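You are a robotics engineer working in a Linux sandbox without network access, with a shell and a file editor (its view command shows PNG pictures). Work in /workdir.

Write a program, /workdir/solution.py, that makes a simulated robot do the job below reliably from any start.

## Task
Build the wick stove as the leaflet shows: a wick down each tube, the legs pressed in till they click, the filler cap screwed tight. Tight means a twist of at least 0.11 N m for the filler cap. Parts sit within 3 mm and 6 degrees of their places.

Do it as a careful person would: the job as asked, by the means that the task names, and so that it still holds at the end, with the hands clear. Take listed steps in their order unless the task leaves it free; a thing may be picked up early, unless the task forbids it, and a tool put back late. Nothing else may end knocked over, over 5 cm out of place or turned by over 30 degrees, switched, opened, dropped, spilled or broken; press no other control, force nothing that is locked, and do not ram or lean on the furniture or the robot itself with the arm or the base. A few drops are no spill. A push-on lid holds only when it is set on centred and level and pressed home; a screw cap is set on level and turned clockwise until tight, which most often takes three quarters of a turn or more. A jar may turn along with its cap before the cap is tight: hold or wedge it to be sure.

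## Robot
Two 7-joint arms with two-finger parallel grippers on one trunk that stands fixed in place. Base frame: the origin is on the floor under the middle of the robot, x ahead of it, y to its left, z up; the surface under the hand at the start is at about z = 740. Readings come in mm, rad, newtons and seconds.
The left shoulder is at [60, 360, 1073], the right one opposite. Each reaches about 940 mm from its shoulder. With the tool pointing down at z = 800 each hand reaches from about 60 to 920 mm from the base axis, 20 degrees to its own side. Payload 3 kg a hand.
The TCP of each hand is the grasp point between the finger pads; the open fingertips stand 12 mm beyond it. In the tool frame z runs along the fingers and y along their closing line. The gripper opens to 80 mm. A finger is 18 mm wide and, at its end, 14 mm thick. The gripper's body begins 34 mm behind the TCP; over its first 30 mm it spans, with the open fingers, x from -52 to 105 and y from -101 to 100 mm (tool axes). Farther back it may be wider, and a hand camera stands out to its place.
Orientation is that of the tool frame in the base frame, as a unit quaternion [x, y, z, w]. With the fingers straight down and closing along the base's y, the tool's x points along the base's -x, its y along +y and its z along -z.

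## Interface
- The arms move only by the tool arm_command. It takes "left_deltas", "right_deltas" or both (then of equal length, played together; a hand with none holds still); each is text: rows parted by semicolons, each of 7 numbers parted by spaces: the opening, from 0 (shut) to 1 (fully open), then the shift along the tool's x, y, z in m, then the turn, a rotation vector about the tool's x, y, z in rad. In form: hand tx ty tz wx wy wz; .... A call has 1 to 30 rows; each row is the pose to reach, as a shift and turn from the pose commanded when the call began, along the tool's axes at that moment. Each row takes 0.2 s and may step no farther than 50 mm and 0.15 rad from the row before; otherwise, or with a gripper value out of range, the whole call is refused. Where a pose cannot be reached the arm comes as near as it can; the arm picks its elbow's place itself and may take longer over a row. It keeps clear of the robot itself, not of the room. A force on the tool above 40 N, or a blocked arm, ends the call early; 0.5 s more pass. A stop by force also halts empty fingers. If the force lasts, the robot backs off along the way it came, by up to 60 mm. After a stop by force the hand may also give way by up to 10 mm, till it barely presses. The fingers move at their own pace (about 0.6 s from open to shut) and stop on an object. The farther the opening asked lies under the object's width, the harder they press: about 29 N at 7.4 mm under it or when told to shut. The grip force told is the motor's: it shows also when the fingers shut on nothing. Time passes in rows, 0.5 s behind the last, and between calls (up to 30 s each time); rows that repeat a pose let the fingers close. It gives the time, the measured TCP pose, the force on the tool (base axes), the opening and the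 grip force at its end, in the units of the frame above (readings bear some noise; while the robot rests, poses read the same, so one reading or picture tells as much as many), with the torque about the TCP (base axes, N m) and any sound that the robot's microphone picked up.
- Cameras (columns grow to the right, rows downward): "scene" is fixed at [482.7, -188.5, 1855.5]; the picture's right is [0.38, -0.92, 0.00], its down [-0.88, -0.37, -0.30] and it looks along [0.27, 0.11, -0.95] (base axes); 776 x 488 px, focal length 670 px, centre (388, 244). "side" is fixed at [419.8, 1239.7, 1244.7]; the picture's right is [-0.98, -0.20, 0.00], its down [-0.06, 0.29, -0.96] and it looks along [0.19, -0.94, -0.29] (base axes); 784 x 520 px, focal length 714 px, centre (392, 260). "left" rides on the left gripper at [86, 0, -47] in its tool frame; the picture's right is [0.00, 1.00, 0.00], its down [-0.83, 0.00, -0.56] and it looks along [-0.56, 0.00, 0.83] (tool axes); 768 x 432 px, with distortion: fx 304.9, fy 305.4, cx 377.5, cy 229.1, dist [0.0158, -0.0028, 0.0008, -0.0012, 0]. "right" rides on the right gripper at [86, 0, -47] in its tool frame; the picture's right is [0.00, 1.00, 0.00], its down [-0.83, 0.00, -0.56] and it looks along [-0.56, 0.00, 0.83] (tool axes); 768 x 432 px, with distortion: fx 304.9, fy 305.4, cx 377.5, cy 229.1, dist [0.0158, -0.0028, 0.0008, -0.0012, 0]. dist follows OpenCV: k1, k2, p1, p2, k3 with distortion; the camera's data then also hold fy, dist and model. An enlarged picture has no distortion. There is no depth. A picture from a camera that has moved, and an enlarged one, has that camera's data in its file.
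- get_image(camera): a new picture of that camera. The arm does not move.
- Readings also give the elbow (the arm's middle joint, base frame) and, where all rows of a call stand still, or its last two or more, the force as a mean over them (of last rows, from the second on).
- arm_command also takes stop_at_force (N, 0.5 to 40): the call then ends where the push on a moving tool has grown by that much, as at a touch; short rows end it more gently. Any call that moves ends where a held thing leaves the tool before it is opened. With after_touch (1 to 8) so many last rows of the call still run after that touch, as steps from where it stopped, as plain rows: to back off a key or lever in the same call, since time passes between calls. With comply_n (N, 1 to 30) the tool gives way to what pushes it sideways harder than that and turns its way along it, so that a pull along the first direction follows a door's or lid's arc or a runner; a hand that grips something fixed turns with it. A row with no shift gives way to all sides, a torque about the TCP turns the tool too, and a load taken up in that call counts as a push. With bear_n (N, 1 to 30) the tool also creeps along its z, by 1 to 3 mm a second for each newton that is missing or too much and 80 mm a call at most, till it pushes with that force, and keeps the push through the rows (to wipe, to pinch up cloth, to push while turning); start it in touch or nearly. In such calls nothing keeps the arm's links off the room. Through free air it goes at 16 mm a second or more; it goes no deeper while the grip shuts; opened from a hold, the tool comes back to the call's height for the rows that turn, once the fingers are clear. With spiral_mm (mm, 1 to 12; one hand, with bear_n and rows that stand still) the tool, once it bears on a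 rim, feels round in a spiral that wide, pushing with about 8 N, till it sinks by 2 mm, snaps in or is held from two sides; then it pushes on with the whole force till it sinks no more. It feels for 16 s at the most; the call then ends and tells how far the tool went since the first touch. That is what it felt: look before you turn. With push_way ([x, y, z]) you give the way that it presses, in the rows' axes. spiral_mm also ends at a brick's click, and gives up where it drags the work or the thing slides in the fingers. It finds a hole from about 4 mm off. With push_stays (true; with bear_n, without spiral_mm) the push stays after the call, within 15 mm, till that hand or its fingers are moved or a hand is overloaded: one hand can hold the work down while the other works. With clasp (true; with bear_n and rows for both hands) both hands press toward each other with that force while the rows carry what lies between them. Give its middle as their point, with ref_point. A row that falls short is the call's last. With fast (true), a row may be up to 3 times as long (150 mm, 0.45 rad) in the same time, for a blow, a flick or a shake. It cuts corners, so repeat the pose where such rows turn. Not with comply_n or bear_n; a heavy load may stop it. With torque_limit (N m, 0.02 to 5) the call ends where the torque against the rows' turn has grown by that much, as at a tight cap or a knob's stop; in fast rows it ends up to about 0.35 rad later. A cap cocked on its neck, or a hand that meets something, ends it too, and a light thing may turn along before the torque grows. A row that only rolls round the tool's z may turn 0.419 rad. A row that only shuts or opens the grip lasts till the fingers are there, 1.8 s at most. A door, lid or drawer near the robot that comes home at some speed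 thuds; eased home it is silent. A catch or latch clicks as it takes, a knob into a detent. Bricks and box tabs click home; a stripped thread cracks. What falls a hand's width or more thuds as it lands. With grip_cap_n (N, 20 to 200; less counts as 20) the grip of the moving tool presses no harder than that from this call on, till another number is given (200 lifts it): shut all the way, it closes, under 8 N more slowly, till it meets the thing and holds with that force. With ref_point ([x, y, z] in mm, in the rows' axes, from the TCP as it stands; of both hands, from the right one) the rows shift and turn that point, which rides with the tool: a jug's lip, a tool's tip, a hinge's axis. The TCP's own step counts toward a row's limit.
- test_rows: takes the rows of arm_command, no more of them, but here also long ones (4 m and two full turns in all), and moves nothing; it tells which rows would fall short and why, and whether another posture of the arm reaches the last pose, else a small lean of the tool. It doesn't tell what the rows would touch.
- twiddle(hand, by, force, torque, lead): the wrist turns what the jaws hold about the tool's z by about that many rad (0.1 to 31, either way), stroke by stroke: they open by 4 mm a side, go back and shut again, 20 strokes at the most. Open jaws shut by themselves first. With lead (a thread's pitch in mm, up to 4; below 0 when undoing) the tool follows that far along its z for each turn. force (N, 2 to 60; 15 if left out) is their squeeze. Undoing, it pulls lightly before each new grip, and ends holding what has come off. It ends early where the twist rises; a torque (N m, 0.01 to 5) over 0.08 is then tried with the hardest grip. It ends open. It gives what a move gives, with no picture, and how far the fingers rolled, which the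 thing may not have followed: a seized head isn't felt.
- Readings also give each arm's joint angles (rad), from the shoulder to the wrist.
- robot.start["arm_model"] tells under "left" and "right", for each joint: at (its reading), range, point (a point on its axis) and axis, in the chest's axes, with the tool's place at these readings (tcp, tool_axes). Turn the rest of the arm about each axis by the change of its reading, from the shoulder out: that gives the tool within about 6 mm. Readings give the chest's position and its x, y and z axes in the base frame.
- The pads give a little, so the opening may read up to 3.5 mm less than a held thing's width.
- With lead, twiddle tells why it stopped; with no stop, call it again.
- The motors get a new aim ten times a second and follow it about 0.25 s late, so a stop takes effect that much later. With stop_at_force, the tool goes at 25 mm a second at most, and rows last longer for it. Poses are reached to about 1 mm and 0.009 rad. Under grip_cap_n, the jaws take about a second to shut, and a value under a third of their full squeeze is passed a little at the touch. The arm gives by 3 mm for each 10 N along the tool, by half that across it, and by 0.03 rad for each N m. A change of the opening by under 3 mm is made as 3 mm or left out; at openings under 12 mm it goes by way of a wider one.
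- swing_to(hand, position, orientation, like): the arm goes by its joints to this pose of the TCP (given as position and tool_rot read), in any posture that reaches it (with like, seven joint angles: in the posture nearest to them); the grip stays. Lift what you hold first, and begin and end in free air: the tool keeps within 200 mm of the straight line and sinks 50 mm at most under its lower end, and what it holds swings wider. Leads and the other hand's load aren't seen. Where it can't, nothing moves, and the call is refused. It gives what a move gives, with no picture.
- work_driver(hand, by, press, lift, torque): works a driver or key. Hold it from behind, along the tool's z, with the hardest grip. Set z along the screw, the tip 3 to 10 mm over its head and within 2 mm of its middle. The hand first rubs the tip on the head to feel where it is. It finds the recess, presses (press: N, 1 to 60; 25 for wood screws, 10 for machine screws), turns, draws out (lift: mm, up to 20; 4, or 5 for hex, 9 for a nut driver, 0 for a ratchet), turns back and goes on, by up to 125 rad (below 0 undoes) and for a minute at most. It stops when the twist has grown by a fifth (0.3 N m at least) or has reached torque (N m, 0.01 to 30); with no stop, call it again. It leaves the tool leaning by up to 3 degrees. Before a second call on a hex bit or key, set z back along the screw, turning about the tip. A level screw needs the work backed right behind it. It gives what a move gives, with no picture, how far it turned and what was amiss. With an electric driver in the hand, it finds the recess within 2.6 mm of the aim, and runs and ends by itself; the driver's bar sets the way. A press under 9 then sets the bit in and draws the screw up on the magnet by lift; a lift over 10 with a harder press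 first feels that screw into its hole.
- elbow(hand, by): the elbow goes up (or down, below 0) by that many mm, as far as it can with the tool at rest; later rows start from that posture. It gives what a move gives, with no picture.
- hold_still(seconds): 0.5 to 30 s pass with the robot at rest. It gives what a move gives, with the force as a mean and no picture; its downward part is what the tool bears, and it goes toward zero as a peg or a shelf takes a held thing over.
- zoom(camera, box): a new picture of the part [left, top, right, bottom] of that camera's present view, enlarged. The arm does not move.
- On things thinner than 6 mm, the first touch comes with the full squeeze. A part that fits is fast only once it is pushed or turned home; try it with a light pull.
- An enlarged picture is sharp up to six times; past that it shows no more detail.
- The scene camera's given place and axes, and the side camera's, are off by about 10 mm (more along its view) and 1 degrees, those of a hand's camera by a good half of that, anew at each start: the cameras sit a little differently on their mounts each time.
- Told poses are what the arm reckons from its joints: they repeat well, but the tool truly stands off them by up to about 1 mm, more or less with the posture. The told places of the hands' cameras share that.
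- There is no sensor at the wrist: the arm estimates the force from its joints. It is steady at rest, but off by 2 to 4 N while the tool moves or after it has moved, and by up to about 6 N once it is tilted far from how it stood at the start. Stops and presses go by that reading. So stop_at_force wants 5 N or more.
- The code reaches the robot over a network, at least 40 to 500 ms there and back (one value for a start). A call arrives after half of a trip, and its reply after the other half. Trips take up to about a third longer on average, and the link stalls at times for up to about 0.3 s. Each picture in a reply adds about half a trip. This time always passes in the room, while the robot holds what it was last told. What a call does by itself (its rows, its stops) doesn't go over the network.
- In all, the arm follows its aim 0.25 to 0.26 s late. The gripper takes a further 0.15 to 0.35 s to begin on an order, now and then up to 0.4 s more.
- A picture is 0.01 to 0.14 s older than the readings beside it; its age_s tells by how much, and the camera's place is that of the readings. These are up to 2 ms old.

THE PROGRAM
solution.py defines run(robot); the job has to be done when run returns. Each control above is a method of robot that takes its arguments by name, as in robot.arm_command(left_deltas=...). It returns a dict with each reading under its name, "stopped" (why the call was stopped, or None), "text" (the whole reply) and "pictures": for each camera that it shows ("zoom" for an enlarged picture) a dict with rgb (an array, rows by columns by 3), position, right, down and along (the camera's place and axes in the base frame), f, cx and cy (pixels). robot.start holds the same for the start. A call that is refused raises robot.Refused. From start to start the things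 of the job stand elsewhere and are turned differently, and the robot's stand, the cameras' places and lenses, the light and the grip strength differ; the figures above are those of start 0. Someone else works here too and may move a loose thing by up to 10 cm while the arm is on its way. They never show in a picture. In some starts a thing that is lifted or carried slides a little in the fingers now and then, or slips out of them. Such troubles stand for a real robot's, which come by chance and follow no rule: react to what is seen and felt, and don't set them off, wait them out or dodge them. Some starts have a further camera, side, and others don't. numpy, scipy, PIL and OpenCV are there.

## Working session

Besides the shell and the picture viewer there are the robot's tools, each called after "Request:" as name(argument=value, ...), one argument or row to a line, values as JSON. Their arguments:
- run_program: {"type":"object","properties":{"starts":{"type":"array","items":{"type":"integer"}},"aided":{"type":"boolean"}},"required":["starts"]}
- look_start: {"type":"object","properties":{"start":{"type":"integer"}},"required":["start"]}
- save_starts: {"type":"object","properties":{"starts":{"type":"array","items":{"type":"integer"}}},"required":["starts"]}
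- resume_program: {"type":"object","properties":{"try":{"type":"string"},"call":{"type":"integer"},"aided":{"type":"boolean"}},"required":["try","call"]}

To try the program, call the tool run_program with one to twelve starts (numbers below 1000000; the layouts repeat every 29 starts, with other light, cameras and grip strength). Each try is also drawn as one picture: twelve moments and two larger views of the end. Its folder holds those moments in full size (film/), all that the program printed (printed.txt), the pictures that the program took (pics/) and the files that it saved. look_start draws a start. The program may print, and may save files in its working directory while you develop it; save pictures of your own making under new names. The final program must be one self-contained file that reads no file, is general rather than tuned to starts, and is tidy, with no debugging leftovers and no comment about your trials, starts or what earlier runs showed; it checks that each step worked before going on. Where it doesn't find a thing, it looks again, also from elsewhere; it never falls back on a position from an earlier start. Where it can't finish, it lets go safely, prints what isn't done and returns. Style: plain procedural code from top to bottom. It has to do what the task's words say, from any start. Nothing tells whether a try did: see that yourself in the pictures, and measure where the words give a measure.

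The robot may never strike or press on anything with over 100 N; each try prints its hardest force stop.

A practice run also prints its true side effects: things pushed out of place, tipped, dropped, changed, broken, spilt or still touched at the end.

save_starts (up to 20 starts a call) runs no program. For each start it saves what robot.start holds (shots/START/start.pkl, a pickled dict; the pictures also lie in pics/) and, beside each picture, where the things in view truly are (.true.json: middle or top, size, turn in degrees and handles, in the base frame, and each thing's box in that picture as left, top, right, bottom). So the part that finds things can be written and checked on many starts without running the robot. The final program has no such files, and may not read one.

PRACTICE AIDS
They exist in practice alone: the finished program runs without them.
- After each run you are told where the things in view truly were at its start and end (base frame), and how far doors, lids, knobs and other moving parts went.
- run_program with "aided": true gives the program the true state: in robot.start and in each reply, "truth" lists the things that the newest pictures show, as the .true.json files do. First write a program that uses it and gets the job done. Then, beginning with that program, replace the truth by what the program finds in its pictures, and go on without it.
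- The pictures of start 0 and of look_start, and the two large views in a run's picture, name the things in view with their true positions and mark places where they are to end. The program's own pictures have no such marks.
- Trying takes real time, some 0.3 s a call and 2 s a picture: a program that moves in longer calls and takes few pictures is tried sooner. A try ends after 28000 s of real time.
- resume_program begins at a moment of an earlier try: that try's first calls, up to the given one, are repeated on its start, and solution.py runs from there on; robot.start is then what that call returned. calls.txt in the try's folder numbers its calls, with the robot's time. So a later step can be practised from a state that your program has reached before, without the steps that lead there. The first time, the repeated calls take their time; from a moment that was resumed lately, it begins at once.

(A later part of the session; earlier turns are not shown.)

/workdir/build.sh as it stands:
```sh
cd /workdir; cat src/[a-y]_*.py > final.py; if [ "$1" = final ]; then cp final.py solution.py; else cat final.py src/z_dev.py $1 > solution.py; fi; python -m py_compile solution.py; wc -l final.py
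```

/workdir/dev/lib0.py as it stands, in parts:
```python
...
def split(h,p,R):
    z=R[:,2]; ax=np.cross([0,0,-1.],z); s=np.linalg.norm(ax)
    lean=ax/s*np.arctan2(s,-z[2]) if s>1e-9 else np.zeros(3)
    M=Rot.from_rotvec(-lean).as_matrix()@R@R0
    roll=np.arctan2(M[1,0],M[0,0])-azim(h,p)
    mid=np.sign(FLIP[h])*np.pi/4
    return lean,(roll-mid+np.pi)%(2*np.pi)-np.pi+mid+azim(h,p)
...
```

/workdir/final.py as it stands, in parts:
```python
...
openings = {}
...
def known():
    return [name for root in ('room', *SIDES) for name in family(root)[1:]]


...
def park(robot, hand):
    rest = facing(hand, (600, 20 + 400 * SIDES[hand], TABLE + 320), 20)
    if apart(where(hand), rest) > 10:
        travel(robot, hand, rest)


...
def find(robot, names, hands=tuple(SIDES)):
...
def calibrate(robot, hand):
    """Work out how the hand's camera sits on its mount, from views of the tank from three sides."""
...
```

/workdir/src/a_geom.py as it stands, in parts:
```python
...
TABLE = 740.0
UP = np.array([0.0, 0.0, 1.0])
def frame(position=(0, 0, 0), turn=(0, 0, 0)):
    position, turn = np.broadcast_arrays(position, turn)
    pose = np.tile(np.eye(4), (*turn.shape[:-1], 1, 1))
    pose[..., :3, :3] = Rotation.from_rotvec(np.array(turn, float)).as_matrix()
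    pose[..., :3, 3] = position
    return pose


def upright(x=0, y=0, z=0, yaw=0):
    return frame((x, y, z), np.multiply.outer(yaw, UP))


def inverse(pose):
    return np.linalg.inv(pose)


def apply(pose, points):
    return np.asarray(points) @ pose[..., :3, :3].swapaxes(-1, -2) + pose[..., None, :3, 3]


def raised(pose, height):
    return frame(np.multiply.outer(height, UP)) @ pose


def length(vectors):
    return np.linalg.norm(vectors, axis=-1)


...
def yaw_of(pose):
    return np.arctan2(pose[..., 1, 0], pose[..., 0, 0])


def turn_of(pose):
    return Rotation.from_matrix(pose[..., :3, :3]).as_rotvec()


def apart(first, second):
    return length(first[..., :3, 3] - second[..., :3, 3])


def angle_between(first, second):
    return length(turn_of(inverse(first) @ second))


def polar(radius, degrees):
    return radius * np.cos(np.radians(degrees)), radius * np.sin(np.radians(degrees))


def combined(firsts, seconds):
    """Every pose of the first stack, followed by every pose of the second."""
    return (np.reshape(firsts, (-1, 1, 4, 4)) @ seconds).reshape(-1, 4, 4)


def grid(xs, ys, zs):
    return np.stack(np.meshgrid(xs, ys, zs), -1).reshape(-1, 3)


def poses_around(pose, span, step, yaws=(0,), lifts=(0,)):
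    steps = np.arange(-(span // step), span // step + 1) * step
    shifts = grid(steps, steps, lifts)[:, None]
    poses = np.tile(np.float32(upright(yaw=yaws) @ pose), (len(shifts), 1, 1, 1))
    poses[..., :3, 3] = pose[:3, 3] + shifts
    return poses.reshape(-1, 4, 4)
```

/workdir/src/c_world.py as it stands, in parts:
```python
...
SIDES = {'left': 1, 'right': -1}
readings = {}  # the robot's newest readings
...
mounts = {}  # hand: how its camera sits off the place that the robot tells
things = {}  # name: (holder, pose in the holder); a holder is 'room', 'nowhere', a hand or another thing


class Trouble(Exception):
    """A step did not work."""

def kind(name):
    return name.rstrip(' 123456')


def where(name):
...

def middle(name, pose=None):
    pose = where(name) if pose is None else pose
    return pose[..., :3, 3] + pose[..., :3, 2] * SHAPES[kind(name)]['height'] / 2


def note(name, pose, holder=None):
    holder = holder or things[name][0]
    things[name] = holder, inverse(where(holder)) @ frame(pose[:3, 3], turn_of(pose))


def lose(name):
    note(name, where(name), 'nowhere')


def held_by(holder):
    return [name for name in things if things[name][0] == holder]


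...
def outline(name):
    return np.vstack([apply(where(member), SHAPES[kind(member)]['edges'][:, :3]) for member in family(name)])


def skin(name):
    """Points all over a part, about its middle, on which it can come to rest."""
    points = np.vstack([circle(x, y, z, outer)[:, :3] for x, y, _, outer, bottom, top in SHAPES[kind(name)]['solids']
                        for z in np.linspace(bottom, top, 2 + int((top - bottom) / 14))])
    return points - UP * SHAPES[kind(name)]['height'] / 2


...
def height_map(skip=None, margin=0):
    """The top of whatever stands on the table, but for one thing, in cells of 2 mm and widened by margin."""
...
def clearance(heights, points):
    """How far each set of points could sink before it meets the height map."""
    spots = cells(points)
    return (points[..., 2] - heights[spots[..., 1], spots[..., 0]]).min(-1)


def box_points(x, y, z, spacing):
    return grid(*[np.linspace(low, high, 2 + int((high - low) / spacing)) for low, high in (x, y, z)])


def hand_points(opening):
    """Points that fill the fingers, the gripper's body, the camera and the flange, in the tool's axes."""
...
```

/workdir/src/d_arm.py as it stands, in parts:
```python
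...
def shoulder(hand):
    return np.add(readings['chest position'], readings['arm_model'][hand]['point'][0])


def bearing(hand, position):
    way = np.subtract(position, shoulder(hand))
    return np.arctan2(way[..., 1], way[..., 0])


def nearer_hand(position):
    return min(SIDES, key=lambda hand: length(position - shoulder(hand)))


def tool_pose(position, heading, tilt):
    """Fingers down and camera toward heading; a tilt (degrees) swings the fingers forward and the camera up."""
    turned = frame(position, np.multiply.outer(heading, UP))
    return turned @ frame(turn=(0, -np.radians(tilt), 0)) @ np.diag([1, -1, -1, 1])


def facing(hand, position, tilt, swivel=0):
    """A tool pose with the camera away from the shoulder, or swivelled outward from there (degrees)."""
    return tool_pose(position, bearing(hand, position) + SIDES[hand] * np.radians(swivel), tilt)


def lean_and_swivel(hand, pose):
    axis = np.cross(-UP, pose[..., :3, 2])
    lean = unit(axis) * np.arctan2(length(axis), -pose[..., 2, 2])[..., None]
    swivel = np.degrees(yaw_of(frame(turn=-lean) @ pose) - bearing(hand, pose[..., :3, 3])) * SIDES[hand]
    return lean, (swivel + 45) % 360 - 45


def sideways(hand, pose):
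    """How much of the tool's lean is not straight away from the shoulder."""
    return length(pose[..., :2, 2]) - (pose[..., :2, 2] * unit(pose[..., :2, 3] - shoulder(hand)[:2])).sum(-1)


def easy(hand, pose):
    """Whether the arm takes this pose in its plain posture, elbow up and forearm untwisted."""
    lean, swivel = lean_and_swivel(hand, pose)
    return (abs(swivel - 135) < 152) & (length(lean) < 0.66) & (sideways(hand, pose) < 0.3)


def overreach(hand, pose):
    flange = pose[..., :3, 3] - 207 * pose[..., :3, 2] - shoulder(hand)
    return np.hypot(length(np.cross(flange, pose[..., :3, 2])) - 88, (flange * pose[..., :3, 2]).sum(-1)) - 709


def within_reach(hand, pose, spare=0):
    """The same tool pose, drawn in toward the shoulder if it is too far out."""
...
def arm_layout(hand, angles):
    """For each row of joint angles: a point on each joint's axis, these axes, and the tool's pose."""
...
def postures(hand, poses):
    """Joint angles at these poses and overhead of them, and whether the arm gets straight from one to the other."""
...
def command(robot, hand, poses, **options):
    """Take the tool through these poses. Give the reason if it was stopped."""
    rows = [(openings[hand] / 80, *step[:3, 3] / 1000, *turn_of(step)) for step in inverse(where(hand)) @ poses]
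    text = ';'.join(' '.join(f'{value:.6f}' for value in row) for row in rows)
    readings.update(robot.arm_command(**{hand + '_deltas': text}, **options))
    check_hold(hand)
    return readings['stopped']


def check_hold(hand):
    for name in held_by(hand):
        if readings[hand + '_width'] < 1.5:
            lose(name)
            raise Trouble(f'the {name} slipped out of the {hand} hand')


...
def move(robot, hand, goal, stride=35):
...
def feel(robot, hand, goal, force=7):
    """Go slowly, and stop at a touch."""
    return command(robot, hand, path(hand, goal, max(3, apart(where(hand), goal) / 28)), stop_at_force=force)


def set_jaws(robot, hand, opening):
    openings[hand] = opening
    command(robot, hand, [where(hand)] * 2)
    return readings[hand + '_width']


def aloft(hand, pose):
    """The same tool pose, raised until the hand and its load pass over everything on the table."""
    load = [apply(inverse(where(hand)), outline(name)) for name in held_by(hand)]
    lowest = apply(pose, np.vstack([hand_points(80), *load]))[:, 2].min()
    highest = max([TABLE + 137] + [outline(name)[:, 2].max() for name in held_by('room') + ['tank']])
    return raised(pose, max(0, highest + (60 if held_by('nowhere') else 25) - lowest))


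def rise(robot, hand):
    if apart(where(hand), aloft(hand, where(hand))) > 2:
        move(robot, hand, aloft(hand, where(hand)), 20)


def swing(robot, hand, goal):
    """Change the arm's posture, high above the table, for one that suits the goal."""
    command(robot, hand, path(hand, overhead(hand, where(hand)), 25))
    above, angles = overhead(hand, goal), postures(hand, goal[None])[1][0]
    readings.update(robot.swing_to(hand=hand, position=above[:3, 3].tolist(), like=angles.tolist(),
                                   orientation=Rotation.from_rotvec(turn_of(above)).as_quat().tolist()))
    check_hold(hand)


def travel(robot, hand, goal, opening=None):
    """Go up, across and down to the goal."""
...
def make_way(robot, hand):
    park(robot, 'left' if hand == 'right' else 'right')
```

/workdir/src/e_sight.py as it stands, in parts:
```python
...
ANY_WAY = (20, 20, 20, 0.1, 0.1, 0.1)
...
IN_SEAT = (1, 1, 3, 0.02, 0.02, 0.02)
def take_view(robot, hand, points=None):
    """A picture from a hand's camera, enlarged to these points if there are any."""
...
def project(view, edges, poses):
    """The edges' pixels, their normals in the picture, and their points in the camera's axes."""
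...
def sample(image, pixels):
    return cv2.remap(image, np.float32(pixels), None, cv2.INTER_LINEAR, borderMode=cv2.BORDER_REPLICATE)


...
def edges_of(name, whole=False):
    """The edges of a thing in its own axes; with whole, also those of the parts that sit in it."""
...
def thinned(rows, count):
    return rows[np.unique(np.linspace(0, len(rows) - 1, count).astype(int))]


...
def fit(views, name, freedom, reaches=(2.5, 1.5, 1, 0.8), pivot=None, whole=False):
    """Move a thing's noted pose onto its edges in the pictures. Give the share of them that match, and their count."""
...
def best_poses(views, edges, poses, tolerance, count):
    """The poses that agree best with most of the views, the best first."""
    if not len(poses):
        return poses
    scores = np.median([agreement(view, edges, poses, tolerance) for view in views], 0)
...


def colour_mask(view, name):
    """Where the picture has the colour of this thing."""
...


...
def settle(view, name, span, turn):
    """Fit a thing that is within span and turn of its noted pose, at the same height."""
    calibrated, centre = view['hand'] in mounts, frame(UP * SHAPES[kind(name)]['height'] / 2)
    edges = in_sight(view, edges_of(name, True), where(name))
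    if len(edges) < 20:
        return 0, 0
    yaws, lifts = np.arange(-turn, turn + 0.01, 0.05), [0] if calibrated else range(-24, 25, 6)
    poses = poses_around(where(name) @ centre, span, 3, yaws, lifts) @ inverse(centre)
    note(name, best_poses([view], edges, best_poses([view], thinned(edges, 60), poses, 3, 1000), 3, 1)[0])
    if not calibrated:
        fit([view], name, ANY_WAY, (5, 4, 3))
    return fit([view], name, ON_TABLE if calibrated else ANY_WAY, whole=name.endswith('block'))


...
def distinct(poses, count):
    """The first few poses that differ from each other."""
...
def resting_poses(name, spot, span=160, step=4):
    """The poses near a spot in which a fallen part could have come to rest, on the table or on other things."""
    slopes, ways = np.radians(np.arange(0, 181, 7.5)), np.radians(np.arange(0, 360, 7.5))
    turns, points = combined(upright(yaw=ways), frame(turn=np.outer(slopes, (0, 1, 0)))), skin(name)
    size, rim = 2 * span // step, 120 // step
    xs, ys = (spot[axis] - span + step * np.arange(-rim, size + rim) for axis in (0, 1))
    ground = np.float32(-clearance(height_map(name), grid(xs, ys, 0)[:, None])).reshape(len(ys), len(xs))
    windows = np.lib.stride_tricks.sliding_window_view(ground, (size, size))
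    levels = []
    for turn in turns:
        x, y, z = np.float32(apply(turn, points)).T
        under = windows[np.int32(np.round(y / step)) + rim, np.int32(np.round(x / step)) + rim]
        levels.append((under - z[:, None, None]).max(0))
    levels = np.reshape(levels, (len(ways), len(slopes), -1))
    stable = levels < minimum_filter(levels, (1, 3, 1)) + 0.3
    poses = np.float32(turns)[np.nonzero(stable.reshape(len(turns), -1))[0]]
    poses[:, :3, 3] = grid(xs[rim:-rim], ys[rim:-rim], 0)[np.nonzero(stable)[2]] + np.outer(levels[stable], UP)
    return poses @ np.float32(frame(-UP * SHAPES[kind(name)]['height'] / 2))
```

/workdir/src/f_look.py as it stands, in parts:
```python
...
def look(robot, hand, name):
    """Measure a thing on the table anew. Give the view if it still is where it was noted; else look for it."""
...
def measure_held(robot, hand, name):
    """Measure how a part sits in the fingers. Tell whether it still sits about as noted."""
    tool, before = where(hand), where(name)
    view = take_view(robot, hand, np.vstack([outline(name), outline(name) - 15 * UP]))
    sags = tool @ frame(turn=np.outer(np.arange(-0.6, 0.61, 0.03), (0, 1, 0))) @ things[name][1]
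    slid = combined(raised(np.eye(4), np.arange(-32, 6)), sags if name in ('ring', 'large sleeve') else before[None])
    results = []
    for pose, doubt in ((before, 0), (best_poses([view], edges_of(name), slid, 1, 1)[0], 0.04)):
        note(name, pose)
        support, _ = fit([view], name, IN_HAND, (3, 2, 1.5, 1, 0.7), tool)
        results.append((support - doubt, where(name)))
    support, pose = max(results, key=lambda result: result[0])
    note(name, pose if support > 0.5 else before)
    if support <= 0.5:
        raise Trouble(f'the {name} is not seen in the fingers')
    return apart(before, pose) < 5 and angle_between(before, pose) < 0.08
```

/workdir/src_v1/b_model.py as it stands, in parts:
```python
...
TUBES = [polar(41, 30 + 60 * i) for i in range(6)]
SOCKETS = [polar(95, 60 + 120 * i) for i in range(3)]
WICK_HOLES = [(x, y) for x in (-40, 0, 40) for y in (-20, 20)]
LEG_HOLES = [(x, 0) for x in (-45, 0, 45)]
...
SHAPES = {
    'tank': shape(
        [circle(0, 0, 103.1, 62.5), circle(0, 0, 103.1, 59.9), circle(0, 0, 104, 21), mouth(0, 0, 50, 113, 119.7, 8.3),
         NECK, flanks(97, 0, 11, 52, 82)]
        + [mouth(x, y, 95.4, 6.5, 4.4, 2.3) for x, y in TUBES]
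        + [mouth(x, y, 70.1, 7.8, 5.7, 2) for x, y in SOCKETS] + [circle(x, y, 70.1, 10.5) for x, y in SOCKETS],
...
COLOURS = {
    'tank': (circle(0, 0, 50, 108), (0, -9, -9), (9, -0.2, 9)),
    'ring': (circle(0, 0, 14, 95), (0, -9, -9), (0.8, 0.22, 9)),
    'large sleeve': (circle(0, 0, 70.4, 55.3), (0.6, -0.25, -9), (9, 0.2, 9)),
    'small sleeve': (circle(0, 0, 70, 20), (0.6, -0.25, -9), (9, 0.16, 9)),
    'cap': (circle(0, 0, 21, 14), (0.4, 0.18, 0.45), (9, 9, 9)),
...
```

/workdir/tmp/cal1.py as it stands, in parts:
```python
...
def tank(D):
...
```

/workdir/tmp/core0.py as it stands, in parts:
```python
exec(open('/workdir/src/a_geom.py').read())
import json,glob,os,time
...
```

```bash
cd /workdir && python - <<'E'
s=open('src/e_sight.py').read()
a=s.index("    stable = levels <")
s=s[:a]+'''    stable = levels < minimum_filter(levels, (1, 3, 1)) + 0.3
    stable[16 if SHAPES[kind(name)]['repeats'] else 1:, [0, -1]] = False
    way, slope, cell = np.nonzero(stable)
    poses = np.float32(turns)[way * len(slopes) + slope]
    poses[:, :3, 3] = grid(xs[rim:-rim], ys[rim:-rim], 0)[cell] + np.outer(levels[stable], UP)
    return poses @ np.float32(inverse(centre_of(name)))


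def search_fallen(views, name, poses):
    """Of these poses, note the one in which the part best fits the views, and tell whether there is one."""
    spots, edges, centre = thinned(COLOURS[kind(name)][0], 6), edges_of(name), centre_of(name)
    masks, shares = [colour_mask(view, name) for view in views], []
    for batch in np.array_split(poses, 1 + len(poses) // 20000):
        shares += [np.median([sample(mask, project(view, spots, batch)[0]).mean(1)
                              for view, mask in zip(views, masks)], 0)]
    poses = best_poses(views, thinned(edges, 40), poses[np.concatenate(shares) > 0.3], 4, 3000)
    nudges = np.random.default_rng(0).normal(size=(500, 6)) * (2, 2, 2, 0.07, 0.07, 0.7 * (name == 'ring'))
    nudges = centre @ frame(nudges[:, :3], nudges[:, 3:] * (1, 1, 0)) @ upright(yaw=nudges[:, 5]) @ inverse(centre)
    best, most = things[name], 0
    for pose in distinct(best_poses(views, edges, poses, 4, 3000), 6):
        pose = best_poses(views, edges, pose @ nudges, 2.5, 1)[0]
        for end in ends(name):
            note(name, pose @ end, 'room')
            fit(views, name, ANY_WAY, (4, 3))
            support, count = fit(views, name, ANY_WAY)
            if support > 0.6 and count >= 30 and (support - 0.55) * count > most:
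                best, most = things[name], (support - 0.55) * count
    things[name] = best
    return most > 0
'''
s=s.replace("calibrated, centre = view['hand'] in mounts, frame(UP * SHAPES[kind(name)]['height'] / 2)","calibrated, centre = view['hand'] in mounts, centre_of(name)")
open('src/e_sight.py','w').write(s)

s=open('src/c_world.py').read()
s=s.replace('''def middle(name, pose=None):
    pose = where(name) if pose is None else pose
    return pose[..., :3, 3] + pose[..., :3, 2] * SHAPES[kind(name)]['height'] / 2
''','''def centre_of(name):
    return upright(z=SHAPES[kind(name)]['height'] / 2)


def middle(name, pose=None):
    return ((where(name) if pose is None else pose) @ centre_of(name))[..., :3, 3]


def ends(name):
    """A part's own axes, and the same turned end for end."""
    return centre_of(name) @ frame(turn=[(0, 0, 0), (np.pi, 0, 0)]) @ inverse(centre_of(name))
''').replace("    return points - UP * SHAPES[kind(name)]['height'] / 2","    return apply(inverse(centre_of(name)), points)")
s=s.replace('''a hand or another thing
''','''a hand or another thing
heard = set()  # the sounds since a part was last lifted
aims = []  # the tool pose last aimed at
shunned = []  # the tool poses that led to trouble with the present part
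''')
open('src/c_world.py','w').write(s)

s=open('src/d_arm.py').read()
s=s.replace('''    readings.update(robot.arm_command(**{hand + '_deltas': text}, **options))
    check_hold(hand)
''','''    take_note(hand, robot.arm_command(**{hand + '_deltas': text}, **options))
''').replace('''def check_hold(hand):
''','''def take_note(hand, reply):
    readings.update(reply)
    heard.update(sound for sound in ('snap', 'thud') if sound in reply['text'])
''').replace('''    readings.update(robot.swing_to(hand=hand, position=above[:3, 3].tolist(), like=angles.tolist(),
                                   orientation=Rotation.from_rotvec(turn_of(above)).as_quat().tolist()))
    check_hold(hand)
''','''    take_note(hand, robot.swing_to(hand=hand, position=above[:3, 3].tolist(), like=angles.tolist(),
                                   orientation=Rotation.from_rotvec(turn_of(above)).as_quat().tolist()))
''')
open('src/d_arm.py','w').write(s)

s=open('src/f_look.py').read()
s=s.replace("    if support <= 0.5:\n","    if support < 0.3:\n").replace("return apart(before, pose) < 5 and angle_between(before, pose) < 0.08","return apart(before, where(name)) < 5 and angle_between(before, where(name)) < 0.08")
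s+='''

def lookouts_at(hand, spot):
    """Tool poses that show a spot from three sides."""
    ahead = upright(*spot[:2], TABLE, bearing(hand, spot))
    return [within_reach(hand, aloft(hand, facing(hand, apply(ahead, [offset])[0], tilt)), 10)
            for offset, tilt in (((-100, -100, 0), 36), ((-100, 100, 0), 36), ((40, 0, 0), 10))]


def views_of(robot, spot, span):
    hand, views = nearer_hand(spot), []
    make_way(robot, hand)
    for pose in lookouts_at(hand, spot):
        travel(robot, hand, pose, 80)
        views.append(take_view(robot, hand, spot + grid((-span, span), (-span, span), (-20, 20))))
    return views


def find_fallen(robot, name, holes):
    """Look for a part that may lie any way up or stand in one of these holes, first where it was last."""
    last = np.r_[middle(name)[:2], TABLE]
    spots = grid((660, 900), range(-450, 600, 260), TABLE)
    for spot in [last, *spots[np.argsort(length(spots - last))]]:
        if search_fallen(views_of(robot, spot, 200), name, np.vstack([resting_poses(name, spot), holes])):
            spot, guess = middle(name), where(name)
            views = views_of(robot, spot, length(skin(name)).max())
            if search_fallen(views, name, np.vstack([resting_poses(name, spot, 12, 2), [guess]])):
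                x, y, z = where(name)[:3, 2]
                if not SHAPES[kind(name)]['repeats']:
                    note(name, upright(*where(name)[:3, 3], np.arctan2(y, x)) @ sloped(np.degrees(np.arccos(z))))
                gap = clearance(height_map(name), apply(where(name) @ centre_of(name), skin(name)))
                note(name, raised(where(name), -gap if abs(gap) < 2 else 0))
                return
            note(name, frame(last), 'nowhere')
    raise Trouble(f'the {name} is nowhere to be seen')


def sits(robot, name, seats):
    """Tell whether a part is seen in one of these seats on the tank, from where a hand is or else from other sides."""
    spot = middle(name, where('tank') @ seats[0])
    hand = min(SIDES, key=lambda side: length(where(side)[:3, 3] - spot))
    for attempt in range(4):
        things[name] = 'tank', seats[0]
        if attempt or length(where(hand)[:2, 3] - spot[:2]) > 80 or not easy(hand, where(hand)):
            make_way(robot, hand)
            travel(robot, hand, lookouts_at(hand, middle('tank'))[attempt - 1], 80)
        view = look(robot, hand, 'tank')
        for seat in seats if view else []:
            things[name] = 'tank', seat
            support, count = fit([view], name, IN_SEAT)
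            if support > 0.66 and count >= 20 and off_seat(name, seat) < 2.7:
                return True
    lose(name)
    return False


def off_seat(name, seats):
    """How far a part is from each of these seats on the tank; 2 degrees of lean count as 1 mm."""
    seats = where('tank') @ seats
    lean = np.degrees(length(seats[..., :3, 2] - where(name)[:3, 2]))
    turn = np.degrees(angle_between(seats, where(name))) if SHAPES[kind(name)]['repeats'] else lean
    return np.maximum(length(middle(name, seats) - middle(name)), turn / 2)
'''
open('src/f_look.py','w').write(s)
s=open('src/a_geom.py').read()
s=s.replace('''def inverse(pose):''','''def sloped(degrees):
    return frame(turn=np.multiply.outer(np.radians(degrees), (0, 1, 0)))


def inverse(pose):''')
open('src/a_geom.py','w').write(s)
s=open('src/d_arm.py').read()
s=s.replace('''    turned = frame(position, np.multiply.outer(heading, UP))
    return turned @ frame(turn=(0, -np.radians(tilt), 0)) @ np.diag([1, -1, -1, 1])''','''    return upright(*position, heading) @ sloped(-tilt) @ np.diag([1, -1, -1, 1])''')
open('src/d_arm.py','w').write(s)
s=open('src/e_sight.py').read()
s=s.replace("slopes, ways = np.radians(np.arange(0, 181, 7.5)), np.radians","slopes, ways = np.arange(0, 181, 7.5), np.radians").replace("frame(turn=np.outer(slopes, (0, 1, 0)))","sloped(slopes)")
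open('src/e_sight.py','w').write(s)
s=open('src/f_look.py').read()
s=s.replace("frame(turn=np.outer(np.arange(-0.6, 0.61, 0.03), (0, 1, 0)))","sloped(np.arange(-36, 37, 1.5))")
open('src/f_look.py','w').write(s)
E
cat > src/g_plan.py <<'E'


# ---------------------------------------------------------------- choosing grips and places

def grips_across(radius, height, tilts):
    """Grips on a round part. The steep ones are for when it lies on its side, and keep the fingertips within it."""
    grips = []
    for tilt in tilts:
        depth = 12 * abs(np.sin(np.radians(tilt))) + 9 * abs(np.cos(np.radians(tilt)))
        back = max(0, depth - radius - 0.7) if abs(tilt) > 36 else 0
        grips.append(tool_pose((-np.sign(tilt) * back, 0, height), 0, tilt))
    return grips


WICKS = [f'wick {i + 1}' for i in range(6)]
LEGS = [f'leg {i + 1}' for i in range(3)]
ORDER = ['cap', *WICKS, 'small sleeve', 'large sleeve', *LEGS, 'ring']
ALL_ROUND = upright(yaw=np.radians(range(0, 360, 10)))
STEEP = (-45, -55, -70, -90)
# width: what the jaws read on it. opening: how wide they come to it. grips: tool poses on it, the best first.
# seats: where it ends on the tank. above: how far over its seat it is let go. entry: how far it goes in till there.
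# slack: how much higher it may stop and still be in.
PARTS = {
    'tank': dict(width=47, opening=64, grips=[tool_pose((0, 0, 107.5 + tilt / 9), 0, tilt) for tilt in (0, 12, 25)]),
    'cap': dict(width=31, opening=46, seats=[upright(97, 0, 71.7)], above=5.6, entry=9, slack=2.5,
                grips=grips_across(16, 14, [0]) + grips_across(16, 17, (15, 30)) + grips_across(16, 16, STEEP)),
    'wick': dict(width=7, opening=22, seats=[upright(x, y, 50) for x, y in TUBES], above=25, entry=21, slack=10,
                 grips=grips_across(4, 50, (20, 30, 10)) + grips_across(4, 52, STEEP)),
    'small sleeve': dict(width=55, opening=72, seats=[upright(z=95)], above=0, entry=18, slack=3,
                         grips=grips_across(28, 55, (20, 30, 10, 0)) + grips_across(28, 52, STEEP)),
    'large sleeve': dict(width=4, opening=15, seats=[upright(z=95)], above=0, entry=18, slack=3,
                         grips=[tool_pose((0, y, 64), 0, tilt) for tilt in (20, 30, 36, 0, -40) for y in (-55.3, 55.3)]),
    'leg': dict(width=11, opening=26, seats=[upright(x, y, 50.5) for x, y in SOCKETS], above=0, entry=20, slack=10,
                grips=grips_across(5.5, 100, (20, 30, 10)) + grips_across(5.5, 85, STEEP)),
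    'ring': dict(width=5, opening=22, seats=[upright(z=168.3)], above=0, entry=14, slack=3,
                 grips=[tool_pose((56, 0, 21), np.pi, tilt) for tilt in (10, 0, 20, 30)]
                 + [tool_pose((56, 0, 21), 0, tilt) for tilt in (0, -15, 20)]),
}
BLOCKS = {'wick': ('wick block', WICK_HOLES), 'leg': ('leg block', LEG_HOLES)}


def turns(name):
    """The turns about its own axis that leave a part looking the same."""
    return ALL_ROUND[::12] if name == 'ring' else ALL_ROUND


def alike(name):
    return combined(turns(name), ends(name)[:2 if kind(name) in ('wick', 'large sleeve') else 1])


def vacant(name, holder, places):
    others = [things[other][1] for other in held_by(holder) if kind(other) == kind(name) and other != name]
    return np.array([place for place in places if all(length((place - other)[:2, 3]) > 10 for other in others)])


def free_seats(name):
    return vacant(name, 'tank', PARTS[kind(name)]['seats'])


def free_holes(name):
    block, holes = BLOCKS[kind(name)]
    return block, vacant(name, block, [upright(x, y, 6) for x, y in holes])


def obstacle_maps(name):
    return height_map(name, 2), height_map(name, 12)


def pose_costs(hand, poses, maps, opening, limit=np.inf):
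    """How awkward or cramped each tool pose is: infinite where it cannot be taken, or is no better than the limit."""
    spare = -np.maximum(overreach(hand, poses), overreach(hand, raised(poses, 70)))
    tip, flange = (SIDES[hand] * (poses[:, 1, 3] - back * poses[:, 1, 2]) for back in (0, 207))
    plain = easy(hand, poses)
    costs = 0.3 * (20 - spare).clip(0) + np.where(plain, 20, 5) * sideways(hand, poses)
    costs += np.where(plain, 0.02 * abs(lean_and_swivel(hand, poses)[1]), 40) + 60 * abs(poses[:, 2, 1])
    for pose in shunned:
        costs += 30 * ((apart(pose, poses) < 20) & (angle_between(pose, poses) < 0.4))
    open_ = (spare > 2) & (poses[:, 2, 2] < -0.4) & (abs(poses[:, 2, 1]) < 0.55) & (costs < limit)
    open_ &= (np.minimum(tip, flange) > -200) & (flange < np.maximum(tip + 10, 480))
    tight, roomy = (clearance(heights, apply(poses[open_], hand_points(opening))) for heights in maps)
    costs[open_] += np.where(tight > -2, 8 * (3 - tight).clip(0) + 0.5 * (10 - roomy).clip(0, 20), np.inf)
    costs[~open_] = np.inf
    odd = ~plain & (costs < limit)
    if odd.any():
        angles, _, reached = postures(hand, poses[odd])
        wrists = arm_layout(hand, angles)[0][:, 4, None] + box_points((-60, 60), (-60, 60), (-80, -80), 10)
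        costs[odd] += np.where(reached & (clearance(maps[1], wrists) > 0), 15 * (0.6 - angles[:, 5]).clip(0), np.inf)
    return np.where(costs < limit, costs, np.inf)


def table_spots(name):
    """A few free spots on the table that are handy for the arms, each with every heading."""
    spots = grid(range(600, 841, 40), range(-400, 441, 40), TABLE)
    spots = spots[clearance(height_map(name, 2 * int(length(skin(name)).max() / 2) + 16), spots[:, None]) > -1]
    spots = spots[np.argsort(length(spots - middle(name)) + length(spots - (650, 0, TABLE)))[:30:2]]
    return combined(frame(spots), ALL_ROUND[::2])


def resting(name, slopes):
    """Poses of a part that leans by these slopes and just touches the ground."""
    poses = sloped(slopes)
    return raised(poses, -apply(poses, skin(name))[..., 2].min(-1)) @ inverse(centre_of(name))


def destinations(name, maps):
    """Holders and places for a part, the best first: its seats, standing elsewhere, lying where it can be stood up."""
    part = PARTS[kind(name)]
    yield 'tank', combined(raised(free_seats(name), part['above']), alike(name))
    if kind(name) in BLOCKS:
        block, holes = free_holes(name)
        yield block, combined(holes, alike(name))
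    else:
        yield 'room', combined(table_spots(name), combined(resting(name, (0, 18, -18)), alike(name)[:2]))
    spots, righting = table_spots(name), resting(name, [-90]) @ part['grips'][-len(STEEP)]
    if name not in ('ring', 'large sleeve') and len(spots):
        costs = np.min([pose_costs(hand, spots @ righting, maps, part['opening']) for hand in SIDES], 0)
        lying = combined(resting(name, (-90, -72, -108) if name == 'cap' else [-90]), ALL_ROUND[::18])
        yield 'room', combined(spots[costs < costs.min() + 8], lying)


def plan(name):
    """Choose a hand and a grip that suit both where the part is and where it goes next. Give these and that place."""
    part, maps = PARTS[kind(name)], obstacle_maps(name)
    for holder, places in destinations(name, maps):
        least, best = np.inf, None
        for hand in sorted(SIDES, key=lambda side: side != nearer_hand(middle(name))) if len(places) else []:
            for rank, grip in enumerate(combined(ends(name), part['grips'])):
                handicap = rank % len(part['grips']) + max(0, -middle(name)[1] * SIDES[hand] / 15)
                poses = where(name) @ turns(name) @ grip
                taking = handicap + pose_costs(hand, poses, maps, part['opening'], least - handicap)
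                taking[poses[:, 2, 0] < -0.3] = np.inf
                if taking.min() < least:
                    setting = pose_costs(hand, where(holder) @ places @ grip, maps, part['opening'], least - taking.min())
                    if setting.min() < np.inf:
                        least, best = taking.min() + setting.min(), (hand, turns(name)[taking.argmin()], grip)
        if best:
            hand, turn, grip = best
            note(name, where(name) @ turn)
            return hand, grip, holder, places
    raise Trouble(f'no hand can take the {name} to its place')


def stretch(tanks):
    """By how much the boss or the farthest open seat would lie beyond easy reach, for each of these poses of the tank."""
    excess = [np.min([length(tanks[..., :2, 3] - shoulder(hand)[:2]) for hand in SIDES], 0) - 790]
    for name in set(ORDER) - set(held_by('tank')):
        base = shoulder(nearer_hand(middle(name)))[:2]
        handy = {'cap': 770, 'ring': 770, 'leg': 825}.get(kind(name), 830)
        excess += [length((tanks @ seat)[..., :2, 3] - base) - handy for seat in free_seats(name)]
    return np.max(excess, 0)


def tank_spots():
    """The poses to which the tank can be slid without meeting anything, the best first."""
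    here = where('tank')
    others = np.vstack([outline(name) for name in held_by('room')])[::2, :2]
    others = others[length(others - here[:2, 3]) > 121]
    spots = poses_around(here, 240, 10)
    spots = spots[spots[:, 0, 3] >= min(690, here[0, 3] - 1)]
    gaps = np.array([length(here[:2, 3] + share * (spots[:, None, :2, 3] - here[:2, 3]) - others).min(1) - 120
                     for share in np.linspace(0, 1, 9)])
    spots = combined(spots[gaps.min(0) >= min(20, gaps[0, 0] - 1)], ALL_ROUND)
    effort = length(spots[:, :2, 3] - here[:2, 3]) + 60 * length(spots[:, :2, 0] - here[:2, 0])
    if things['cap'][0] == 'room':
        effort += 10 * np.maximum(0, 180 - length(spots[:, :2, 3] - where('cap')[:2, 3]))
    return spots[np.argsort(20 * stretch(spots).clip(-8) + effort)]
E
git mv 2>/dev/null; rm src/g_job.py; cat > src/h_job.py <<'E'


# ---------------------------------------------------------------- handling parts

def grasp(robot, hand, name, grip):
    """Close the fingers on a thing. Tell False, with nothing held, if it turns out to have been moved."""
    part, stand = PARTS[kind(name)], name if things[name][0] == 'room' else things[name][0]
    aims[:] = [where(name) @ grip]
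    way = where(name)[:3, 2] * -np.sign(grip[2, 2]) if name == 'large sleeve' else UP
    back = frame(way * ((outline(name) - aims[0][:3, 3]) @ way + 24).max())
    make_way(robot, hand)
    travel(robot, hand, aloft(hand, back @ where(name) @ grip), part['opening'])
    if not look(robot, hand, stand):
        return False
    move(robot, hand, back @ where(name) @ grip, 15)
    if stand != 'tank' and not look(robot, hand, stand):
        return False
    feel(robot, hand, where(name) @ grip, 8)
    if apart(where(hand), where(name) @ grip) < 4 and abs(set_jaws(robot, hand, 0) - part['width']) < 2.5:
        return True
    set_jaws(robot, hand, part['opening'])
    move(robot, hand, back @ where(hand), 10)
    if name != 'tank':
        lose(name)
    raise Trouble(f'the fingers did not get hold of the {name}')


def pick(robot, name):
    """Lift a part. Give the hand that has it, and the holder and places that this grip suits."""
    for _ in range(6):
        hand, grip, holder, places = plan(name)
        if grasp(robot, hand, name, grip):
            note(name, where(name), hand)
            heard.clear()
            move(robot, hand, raised(where(hand), 30), 10)
            rise(robot, hand)
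            measure_held(robot, hand, name)
            return hand, holder, places
    raise Trouble(f'the {name} does not stay put')


def set_in(robot, hand, name, holder, places):
    """Lower the held part into the handiest of these places, trying a little to each side if it catches."""
    part, misses = PARTS[kind(name)], 0
    for _ in range(10):
        goals = where(holder) @ places @ inverse(things[name][1])
        costs = pose_costs(hand, raised(goals, 2), obstacle_maps(name), part['opening'])
        if costs.min() == np.inf:
            raise Trouble(f'the place for the {name} is out of reach')
        best = np.argmin(costs - 10 * (angle_between(goals, where(hand)) < 0.08))
        aims[:] = [goals[best]]
        travel(robot, hand, raised(goals[best], part['entry'] + 35))
        if measure_held(robot, hand, name) and (holder == 'room' or look(robot, hand, holder)):
            nudge = upright(*polar(0.8 * np.sqrt(misses), 137.5 * misses))
            goal = nudge @ where(holder) @ places[best] @ inverse(things[name][1])
            move(robot, hand, raised(goal, part['entry'] + 8), 8)
            feel(robot, hand, raised(goal, -3))
            if where(hand)[2, 3] < goal[2, 3] + part['slack'] or 'snap' in heard or holder == 'room':
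                return places[best]
            misses += 1
    raise Trouble(f'the {name} does not go in')


def let_go(robot, hand, name):
    set_jaws(robot, hand, PARTS[kind(name)]['opening'])
    rise(robot, hand)


def press(robot, hand):
    """Push the held leg down, harder each time, until it clicks."""
    for force in (15, 22, 30, 36):
        if 'snap' not in heard:
            feel(robot, hand, raised(where(hand), -force / 2), force)
            move(robot, hand, raised(where(hand), max(0, readings[hand + '_ft_force'][2]) * 0.3))


def grasp_on_tank(robot, name, grips, sweep=0):
    """Take hold of a part on the tank by the handiest of these grips that leaves room to roll by sweep."""
    for _ in range(6):
        poses, maps, opening = where(name) @ grips, obstacle_maps(name), PARTS[kind(name)]['width'] + 9
        costs = {hand: sum(pose_costs(hand, poses @ upright(yaw=roll), maps, opening) for roll in (0, sweep / 2, sweep))
                 + apart(where(hand), poses) / 30 for hand in SIDES}
        hand = min(SIDES, key=lambda side: costs[side].min())
        if costs[hand].min() < np.inf and grasp(robot, hand, name, grips[costs[hand].argmin()]):
            return hand
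    raise Trouble(f'no hand gets at the {name} on the tank')


def screw_cap(robot):
    """Turn the cap clockwise, a quarter turn a grip, until three grips in a row stall at twice the twist asked for."""
    things['cap'] = 'tank', raised(PARTS['cap']['seats'][0], PARTS['cap']['above'])
    hand = grasp_on_tank(robot, 'cap', ALL_ROUND[::18] @ tool_pose((0, 0, 19), np.pi / 4, 0), np.pi / 2)
    start, turned, stalls, lead = where(hand), 0, 0, 3 / (2 * np.pi)
    for _ in range(20):
        before, angles = where(hand), np.linspace(0.13, 1.57, 12)
        command(robot, hand, raised(before, -angles * lead) @ upright(yaw=angles), torque_limit=0.25)
        turn = yaw_of(inverse(before) @ where(hand))
        set_jaws(robot, hand, 40)
        turned, stalls = turned + turn, stalls + 1 if turn < 0.4 and readings_show_twist else 0
        if stalls == 3 or turned > 20:
            break
        move(robot, hand, raised(start, -min(2.5, turned * lead)))
        set_jaws(robot, hand, 0)
    rise(robot, hand)


def bring_tank_near(robot):
    """Slide and turn the tank until every open seat is within easy reach."""
    for _ in range(5):
        if stretch(where('tank')) < 0 or 'small sleeve' in held_by('tank'):
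            return
        here, spots, maps = where('tank'), tank_spots(), obstacle_maps('tank')
        if stretch(here) < stretch(spots[0]) + 8:
            return
        hand, grip, spot = plan_slide(spots, maps)
        if grasp(robot, hand, 'tank', grip):
            here, tool = where('tank'), where(hand)
            shift, turn = (spot - here)[:3, 3], yaw_of(inverse(here) @ spot)
            shares = np.linspace(0, 1, 31)[1:, None]
            command(robot, hand, frame(shares * shift) @ here @ frame(turn=shares * turn * UP) @ inverse(here) @ tool)
            moved = where(hand) @ inverse(tool) @ here
            note('tank', upright(*moved[:2, 3], TABLE, yaw_of(moved)))
            let_go(robot, hand, 'tank')
            look(robot, hand, 'tank')
E
```

```text
(no output)
```

```bash
cd /workdir && python - <<'E'
s=open('src/g_plan.py').read()
s+='''

def track(spot, turning):
    """The poses through which the tank slides to this spot."""
    here, shares = where('tank'), np.linspace(0, 1, 31)
    turn = yaw_of(inverse(here) @ spot) * turning
    return frame(np.outer(shares, (spot - here)[:3, 3])) @ here @ upright(yaw=shares * turn)


def plan_slide(spot):
    """A hand and a grip on the boss that take the tank to this spot, and whether that grip is firm enough to turn it."""
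    maps = obstacle_maps(None)
    for rank, grip in enumerate(PARTS['tank']['grips']):
        costs = {hand: sum(pose_costs(hand, pose @ ALL_ROUND @ grip, maps, 0, 40 + 999 * bool(step))
                           for step, pose in enumerate(track(spot, rank == 0)[::10])) for hand in SIDES}
'''
a=s.index("def plan_slide")
s=s[:a]+'''def plan_slide(spot):
    """A hand and a grip on the boss that take the tank to this spot, and whether that grip is firm enough to turn it."""
    for rank, grip in enumerate(PARTS['tank']['grips']):
        for hand in sorted(SIDES, key=lambda side: side != nearer_hand(spot[:3, 3])):
            poses = [pose @ ALL_ROUND @ grip for pose in track(spot, rank == 0)]
            costs = pose_costs(hand, poses[0], obstacle_maps(None), PARTS['tank']['opening'])
            costs[~np.all([easy(hand, step) & (overreach(hand, step) < -2) for step in poses], 0)] = np.inf
            if costs.min() < np.inf:
                return hand, ALL_ROUND[costs.argmin()] @ grip, rank == 0
    return None
'''
open('src/g_plan.py','w').write(s)
s=open('src/h_job.py').read()
a=s.index("        command(robot, hand, raised(before, -angles")
s=s[:a]+'''        stopped = command(robot, hand, raised(before, -angles * lead) @ upright(yaw=angles), torque_limit=0.25)
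        turn = yaw_of(inverse(before) @ where(hand))
        set_jaws(robot, hand, 40)
        turned, stalls = turned + turn, stalls + 1 if stopped and turn < 0.4 else 0
        if stalls == 3 or turned > 20:
            rise(robot, hand)
            return
        move(robot, hand, raised(start, -min(2.5, turned * lead)))
        set_jaws(robot, hand, 0)
    raise Trouble('the cap does not get tight')


def bring_tank_near(robot):
    """Slide and turn the tank by its boss until every open seat is within easy reach."""
    for _ in range(4):
        if stretch(where('tank')) < 0 or 'small sleeve' in held_by('tank'):
            return
        spot = tank_spots()[0]
        slide = stretch(where('tank')) > stretch(spot) + 8 and plan_slide(spot)
        if not slide:
            return
        hand, grip, turning = slide
        if grasp(robot, hand, 'tank', grip):
            command(robot, hand, track(spot, turning)[1:] @ grip)
            moved = where(hand) @ inverse(grip)
            note('tank', upright(*moved[:2, 3], TABLE, yaw_of(moved)))
            let_go(robot, hand, 'tank')
            look(robot, hand, 'tank')


# ---------------------------------------------------------------- the job

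def survey(robot):
    """Find the tank, calibrate the cameras on it, and find whatever else is missing and may stand on the table."""
    find(robot, ['tank'])
    if 'tank' not in known():
        raise Trouble('the tank is nowhere to be seen')
    for hand in SIDES:
        if hand not in mounts:
            calibrate(robot, hand)
    find(robot, [name for name in held_by('nowhere') if where(name)[2, 3] < TABLE + 2 and where(name)[2, 2] > 0.99])


def nearest_seat(name):
    seats = combined(free_seats(name), alike(name))
    return seats[np.argmin(length(middle(name, where('tank') @ seats) - middle(name))
                           + angle_between(where('tank') @ seats, where(name)))]


def recover(robot, name):
    """Find a part that is not where it was thought to be. It may have dropped into its seat by itself."""
    if things[name][0] != 'nowhere':
        raise Trouble(f'the {things[name][0]} is nowhere to be seen')
    seats = raised(nearest_seat(name), (0, 3, 6) if name == 'cap' else [0])
    if length(middle(name)[:2] - middle(name, where('tank') @ seats[0])[:2]) < 15 and sits(robot, name, seats):
        return
    holes = where('tank') @ combined(free_seats(name), raised(np.eye(4), range(0, 45, 4)))
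    if kind(name) in BLOCKS:
        block, places = free_holes(name)
        holes = np.vstack([holes, where(block) @ places])
    find_fallen(robot, name, holes)
    if off_seat(name, nearest_seat(name)) < 2.5:
        things[name] = 'tank', nearest_seat(name)


def fit_part(robot, name):
    """Take a part to its seat and make sure of it. Tell False if it could only be set down better for now."""
    if name not in known():
        recover(robot, name)
    if things[name][0] != 'tank':
        bring_tank_near(robot)
        hand, holder, places = pick(robot, name)
        place = set_in(robot, hand, name, holder, places)
        if kind(name) == 'leg' and holder == 'tank':
            press(robot, hand)
        leave(robot, hand, name, holder, place)
        if holder != 'tank':
            return False
    if name == 'cap':
        screw_cap(robot)
    if kind(name) == 'leg' and 'snap' not in heard:
        hand = grasp_on_tank(robot, name, combined(ALL_ROUND, PARTS['leg']['grips'][:2]))
        press(robot, hand)
        let_go(robot, hand, name)
    if not sits(robot, name, [nearest_seat(name)]) or kind(name) == 'leg' and 'snap' not in heard:
        raise Trouble(f'the {name} is not home')
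    return True


def free_hands(robot):
    """After trouble: set down what is held, as well as can be, and lift the hands clear."""
    for hand in SIDES:
        for name in held_by(hand):
            for holder, places in list(destinations(name, obstacle_maps(name)))[1:]:
                if held_by(hand) and len(places):
                    attempt(robot, lambda: leave(robot, hand, name, holder, set_in(robot, hand, name, holder, places)))
'''
a=s.index("def free_hands")
s=s[:a]+'''def set_aside(robot, hand, name):
    """Put a held part down out of the way; failing that, lower it until it touches."""
    for holder, places in list(destinations(name, obstacle_maps(name)))[1:]:
        try:
            if held_by(hand) and len(places):
                leave(robot, hand, name, holder, set_in(robot, hand, name, holder, places))
        except (Trouble, robot.Refused) as trouble:
            print(trouble)
    if held_by(hand):
        feel(robot, hand, raised(where(hand), TABLE - 3 - outline(name)[:, 2].min()))
        lose(name)
        let_go(robot, hand, name)


def free_hands(robot):
    for hand in SIDES:
        for name in held_by(hand):
            set_aside(robot, hand, name)
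        if not openings[hand]:
            set_jaws(robot, hand, min(80, readings[hand + '_width'] + 12))
        rise(robot, hand)


def run(robot):
    for record in (mounts, heard, aims, shunned):
        record.clear()
    readings.update(robot.start)
    openings.update(left=80, right=80)
    things.update({name: ('nowhere', upright(700, 0, TABLE)) for name in SHAPES if name not in BLOCKS})
    things.update({name: ('wick block', upright(x, y, 6)) for name, (x, y) in zip(WICKS, WICK_HOLES)})
    things.update({name: ('leg block', upright(x, y, 6)) for name, (x, y) in zip(LEGS, LEG_HOLES)})
    todo, tries = list(ORDER), dict.fromkeys(ORDER, 0)
    while todo and tries[todo[0]] < 12:
        tries[todo[0]] += 1
        try:
            free_hands(robot)
            survey(robot)
            if fit_part(robot, todo[0]):
                tries[todo.pop(0)] = 0
                shunned.clear()
        except (Trouble, robot.Refused) as trouble:
            print(trouble)
            shunned.extend(aims)
            # The sleeves stand loose, so they are checked again after any trouble.
            todo = [name for name in ORDER if name in todo or name.endswith('sleeve')]
    try:
        free_hands(robot)
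        for hand in SIDES:
            park(robot, hand)
    except (Trouble, robot.Refused) as trouble:
        print(trouble)
    print('Not done: ' + ', '.join(todo) if todo else 'The stove is built.')
'''
s=s.replace('''def press(robot, hand):''','''def leave(robot, hand, name, holder, place):
    """Let go of a part that has been set in. One set down leaning on the table has to be looked for again."""
    things[name] = 'nowhere' if holder == 'room' and place[2, 2] < 0.99 else holder, place
    let_go(robot, hand, name)


def press(robot, hand):''')
open('src/h_job.py','w').write(s)
E
cat > src/z_dev.py <<'E'


# ---------------- development harness (not part of the final program) ----------------
import pickle as _pk, copy as _cp, traceback as _tb, time as _tm, builtins as _bi
_L = dict(views=[], truth=None, log=open('trace.txt', 'w'), n=0, tag='', hook=None)
_TN = {'tank': 'stove tank', 'ring': 'pan ring', 'large sleeve': 'large burner sleeve', 'small sleeve': 'small burner sleeve',
       'cap': 'filler cap', 'leg block': 'leg block', 'wick block': 'wick block', 'wick': 'cotton wick', 'leg': 'stove leg'}
def _t(*a): _bi.print('%3d %6.1f' % (_L['n'], readings.get('t', 0)), *a, file=_L['log'], flush=True)
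def print(*a): _t('PRINT', *a); _bi.print('#%d' % _L['n'], *[str(x)[:700] for x in a])
def _r(x, n=1): return np.round(np.array(x, float), n).tolist()
def _state(): return dict(things=_cp.deepcopy(things), mounts=dict(mounts), openings=dict(openings), heard=set(heard),
                          readings={k: v for k, v in readings.items() if k not in ('pictures', 'truth')})
class _Robot:
    def __init__(s, r): s._r = r; s.start = r.start; s.Refused = r.Refused
    def __getattr__(s, name):
        def f(**k):
            r = getattr(s._r, name)(**k); _L['n'] += 1
            if r.get('pictures'): _L['truth'] = r.get('truth')
            else:
                h = k.get('hand') or ('left' if 'left_deltas' in k else 'right')
                if h + '_position' in r:
                    st = [x.name for x in _tb.extract_stack()[:-1] if x.name not in ('command', 'f', 'run', '_run', 'fit_part', '<module>')][-3:]
                    _t('/'.join(st), h[0], r[h + '_position'], 'F', r[h + '_ft_force'], 'Mz', r[h + '_moment'][2], 'w', r[h + '_width'], 'g', r[h + '_grasp_force'],
                       'q', _r(r[h + '_joint angles']), 'STOP ' + r['stopped'] if r['stopped'] else '', *[l for l in r['text'].split('\n') if 'heard' in l])
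            return r
        return f
def _true(name):
    c = middle(name); T = [t for t in _L['truth'] or [] if t['name'] == _TN[kind(name)]]
    if not T: return None, None
    t = min(T, key=lambda t: length(t['centre'] - c)); return t, t['centre'] - c
def _err(name):
    if name not in known(): return 'lost'
    t, e = _true(name)
    return 'at %s tilt %.0f' % (_r(middle(name), 0), np.degrees(np.arccos(where(name)[2, 2].clip(-1, 1)))) + (' true-est %s tilt %s' % (_r(e), t['tilt']) if t else '')
_take = take_view
def take_view(robot, hand, points=None):
    v = _take(robot, hand, points)
    _L['views'].append(dict(n=_L['n'], hand=hand, truth=_L['truth'], tag='', stack=[x.name for x in _tb.extract_stack()[-6:-1]], **_state()))
    return v
def _wrap(fn, i, show=False):
    def f(*a, **k):
        t0 = _tm.process_time(); r = fn(*a, **k)
        if 'search' not in [x.name for x in _tb.extract_stack()]:
            (print if show else _t)('  ' + fn.__name__, a[i], '' if r is None else _r(r, 2), _err(a[i]), '%.0fs' % (_tm.process_time() - t0))
        return r
    return f
settle, search, search_fallen, sits = (_wrap(f, 1) for f in (settle, search, search_fallen, sits))
measure_held, find_fallen = _wrap(measure_held, 2), _wrap(find_fallen, 1, True)
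_plan = plan
def plan(name):
    t0 = _tm.process_time(); r = _plan(name); g = r[1]
    _t('  plan', name, r[0], 'tilt %.0f' % np.degrees(np.arctan2(g[0, 2], -g[2, 2])), r[2], _r(np.unique(r[3][:, 2, 2].round(1))), '%.1fs' % (_tm.process_time() - t0))
    return r
_recover = recover
def recover(robot, name):
    if 'truth' in robot.start:
        robot.get_image(camera='scene')
        print(' truly', [(t['centre'], t['tilt']) for t in _L['truth'] or [] if t['name'] == _TN[kind(name)] and (t['tilt'] > 3 or kind(name) not in BLOCKS)])
    _recover(robot, name)
_run = run
def run(robot):
    t0 = _tm.process_time()
    try: _run(_Robot(robot))
    except Exception: print(_tb.format_exc()[-700:])
    _pk.dump(_L['views'], open('views.pkl', 'wb')); print('cpu %.0f s, %d views' % (_tm.process_time() - t0, len(_L['views'])))
E
bash build.sh; python -m pyflakes final.py 2>&1 | head
```

```text
1326 final.py
python3.13: No module named pyflakes
```

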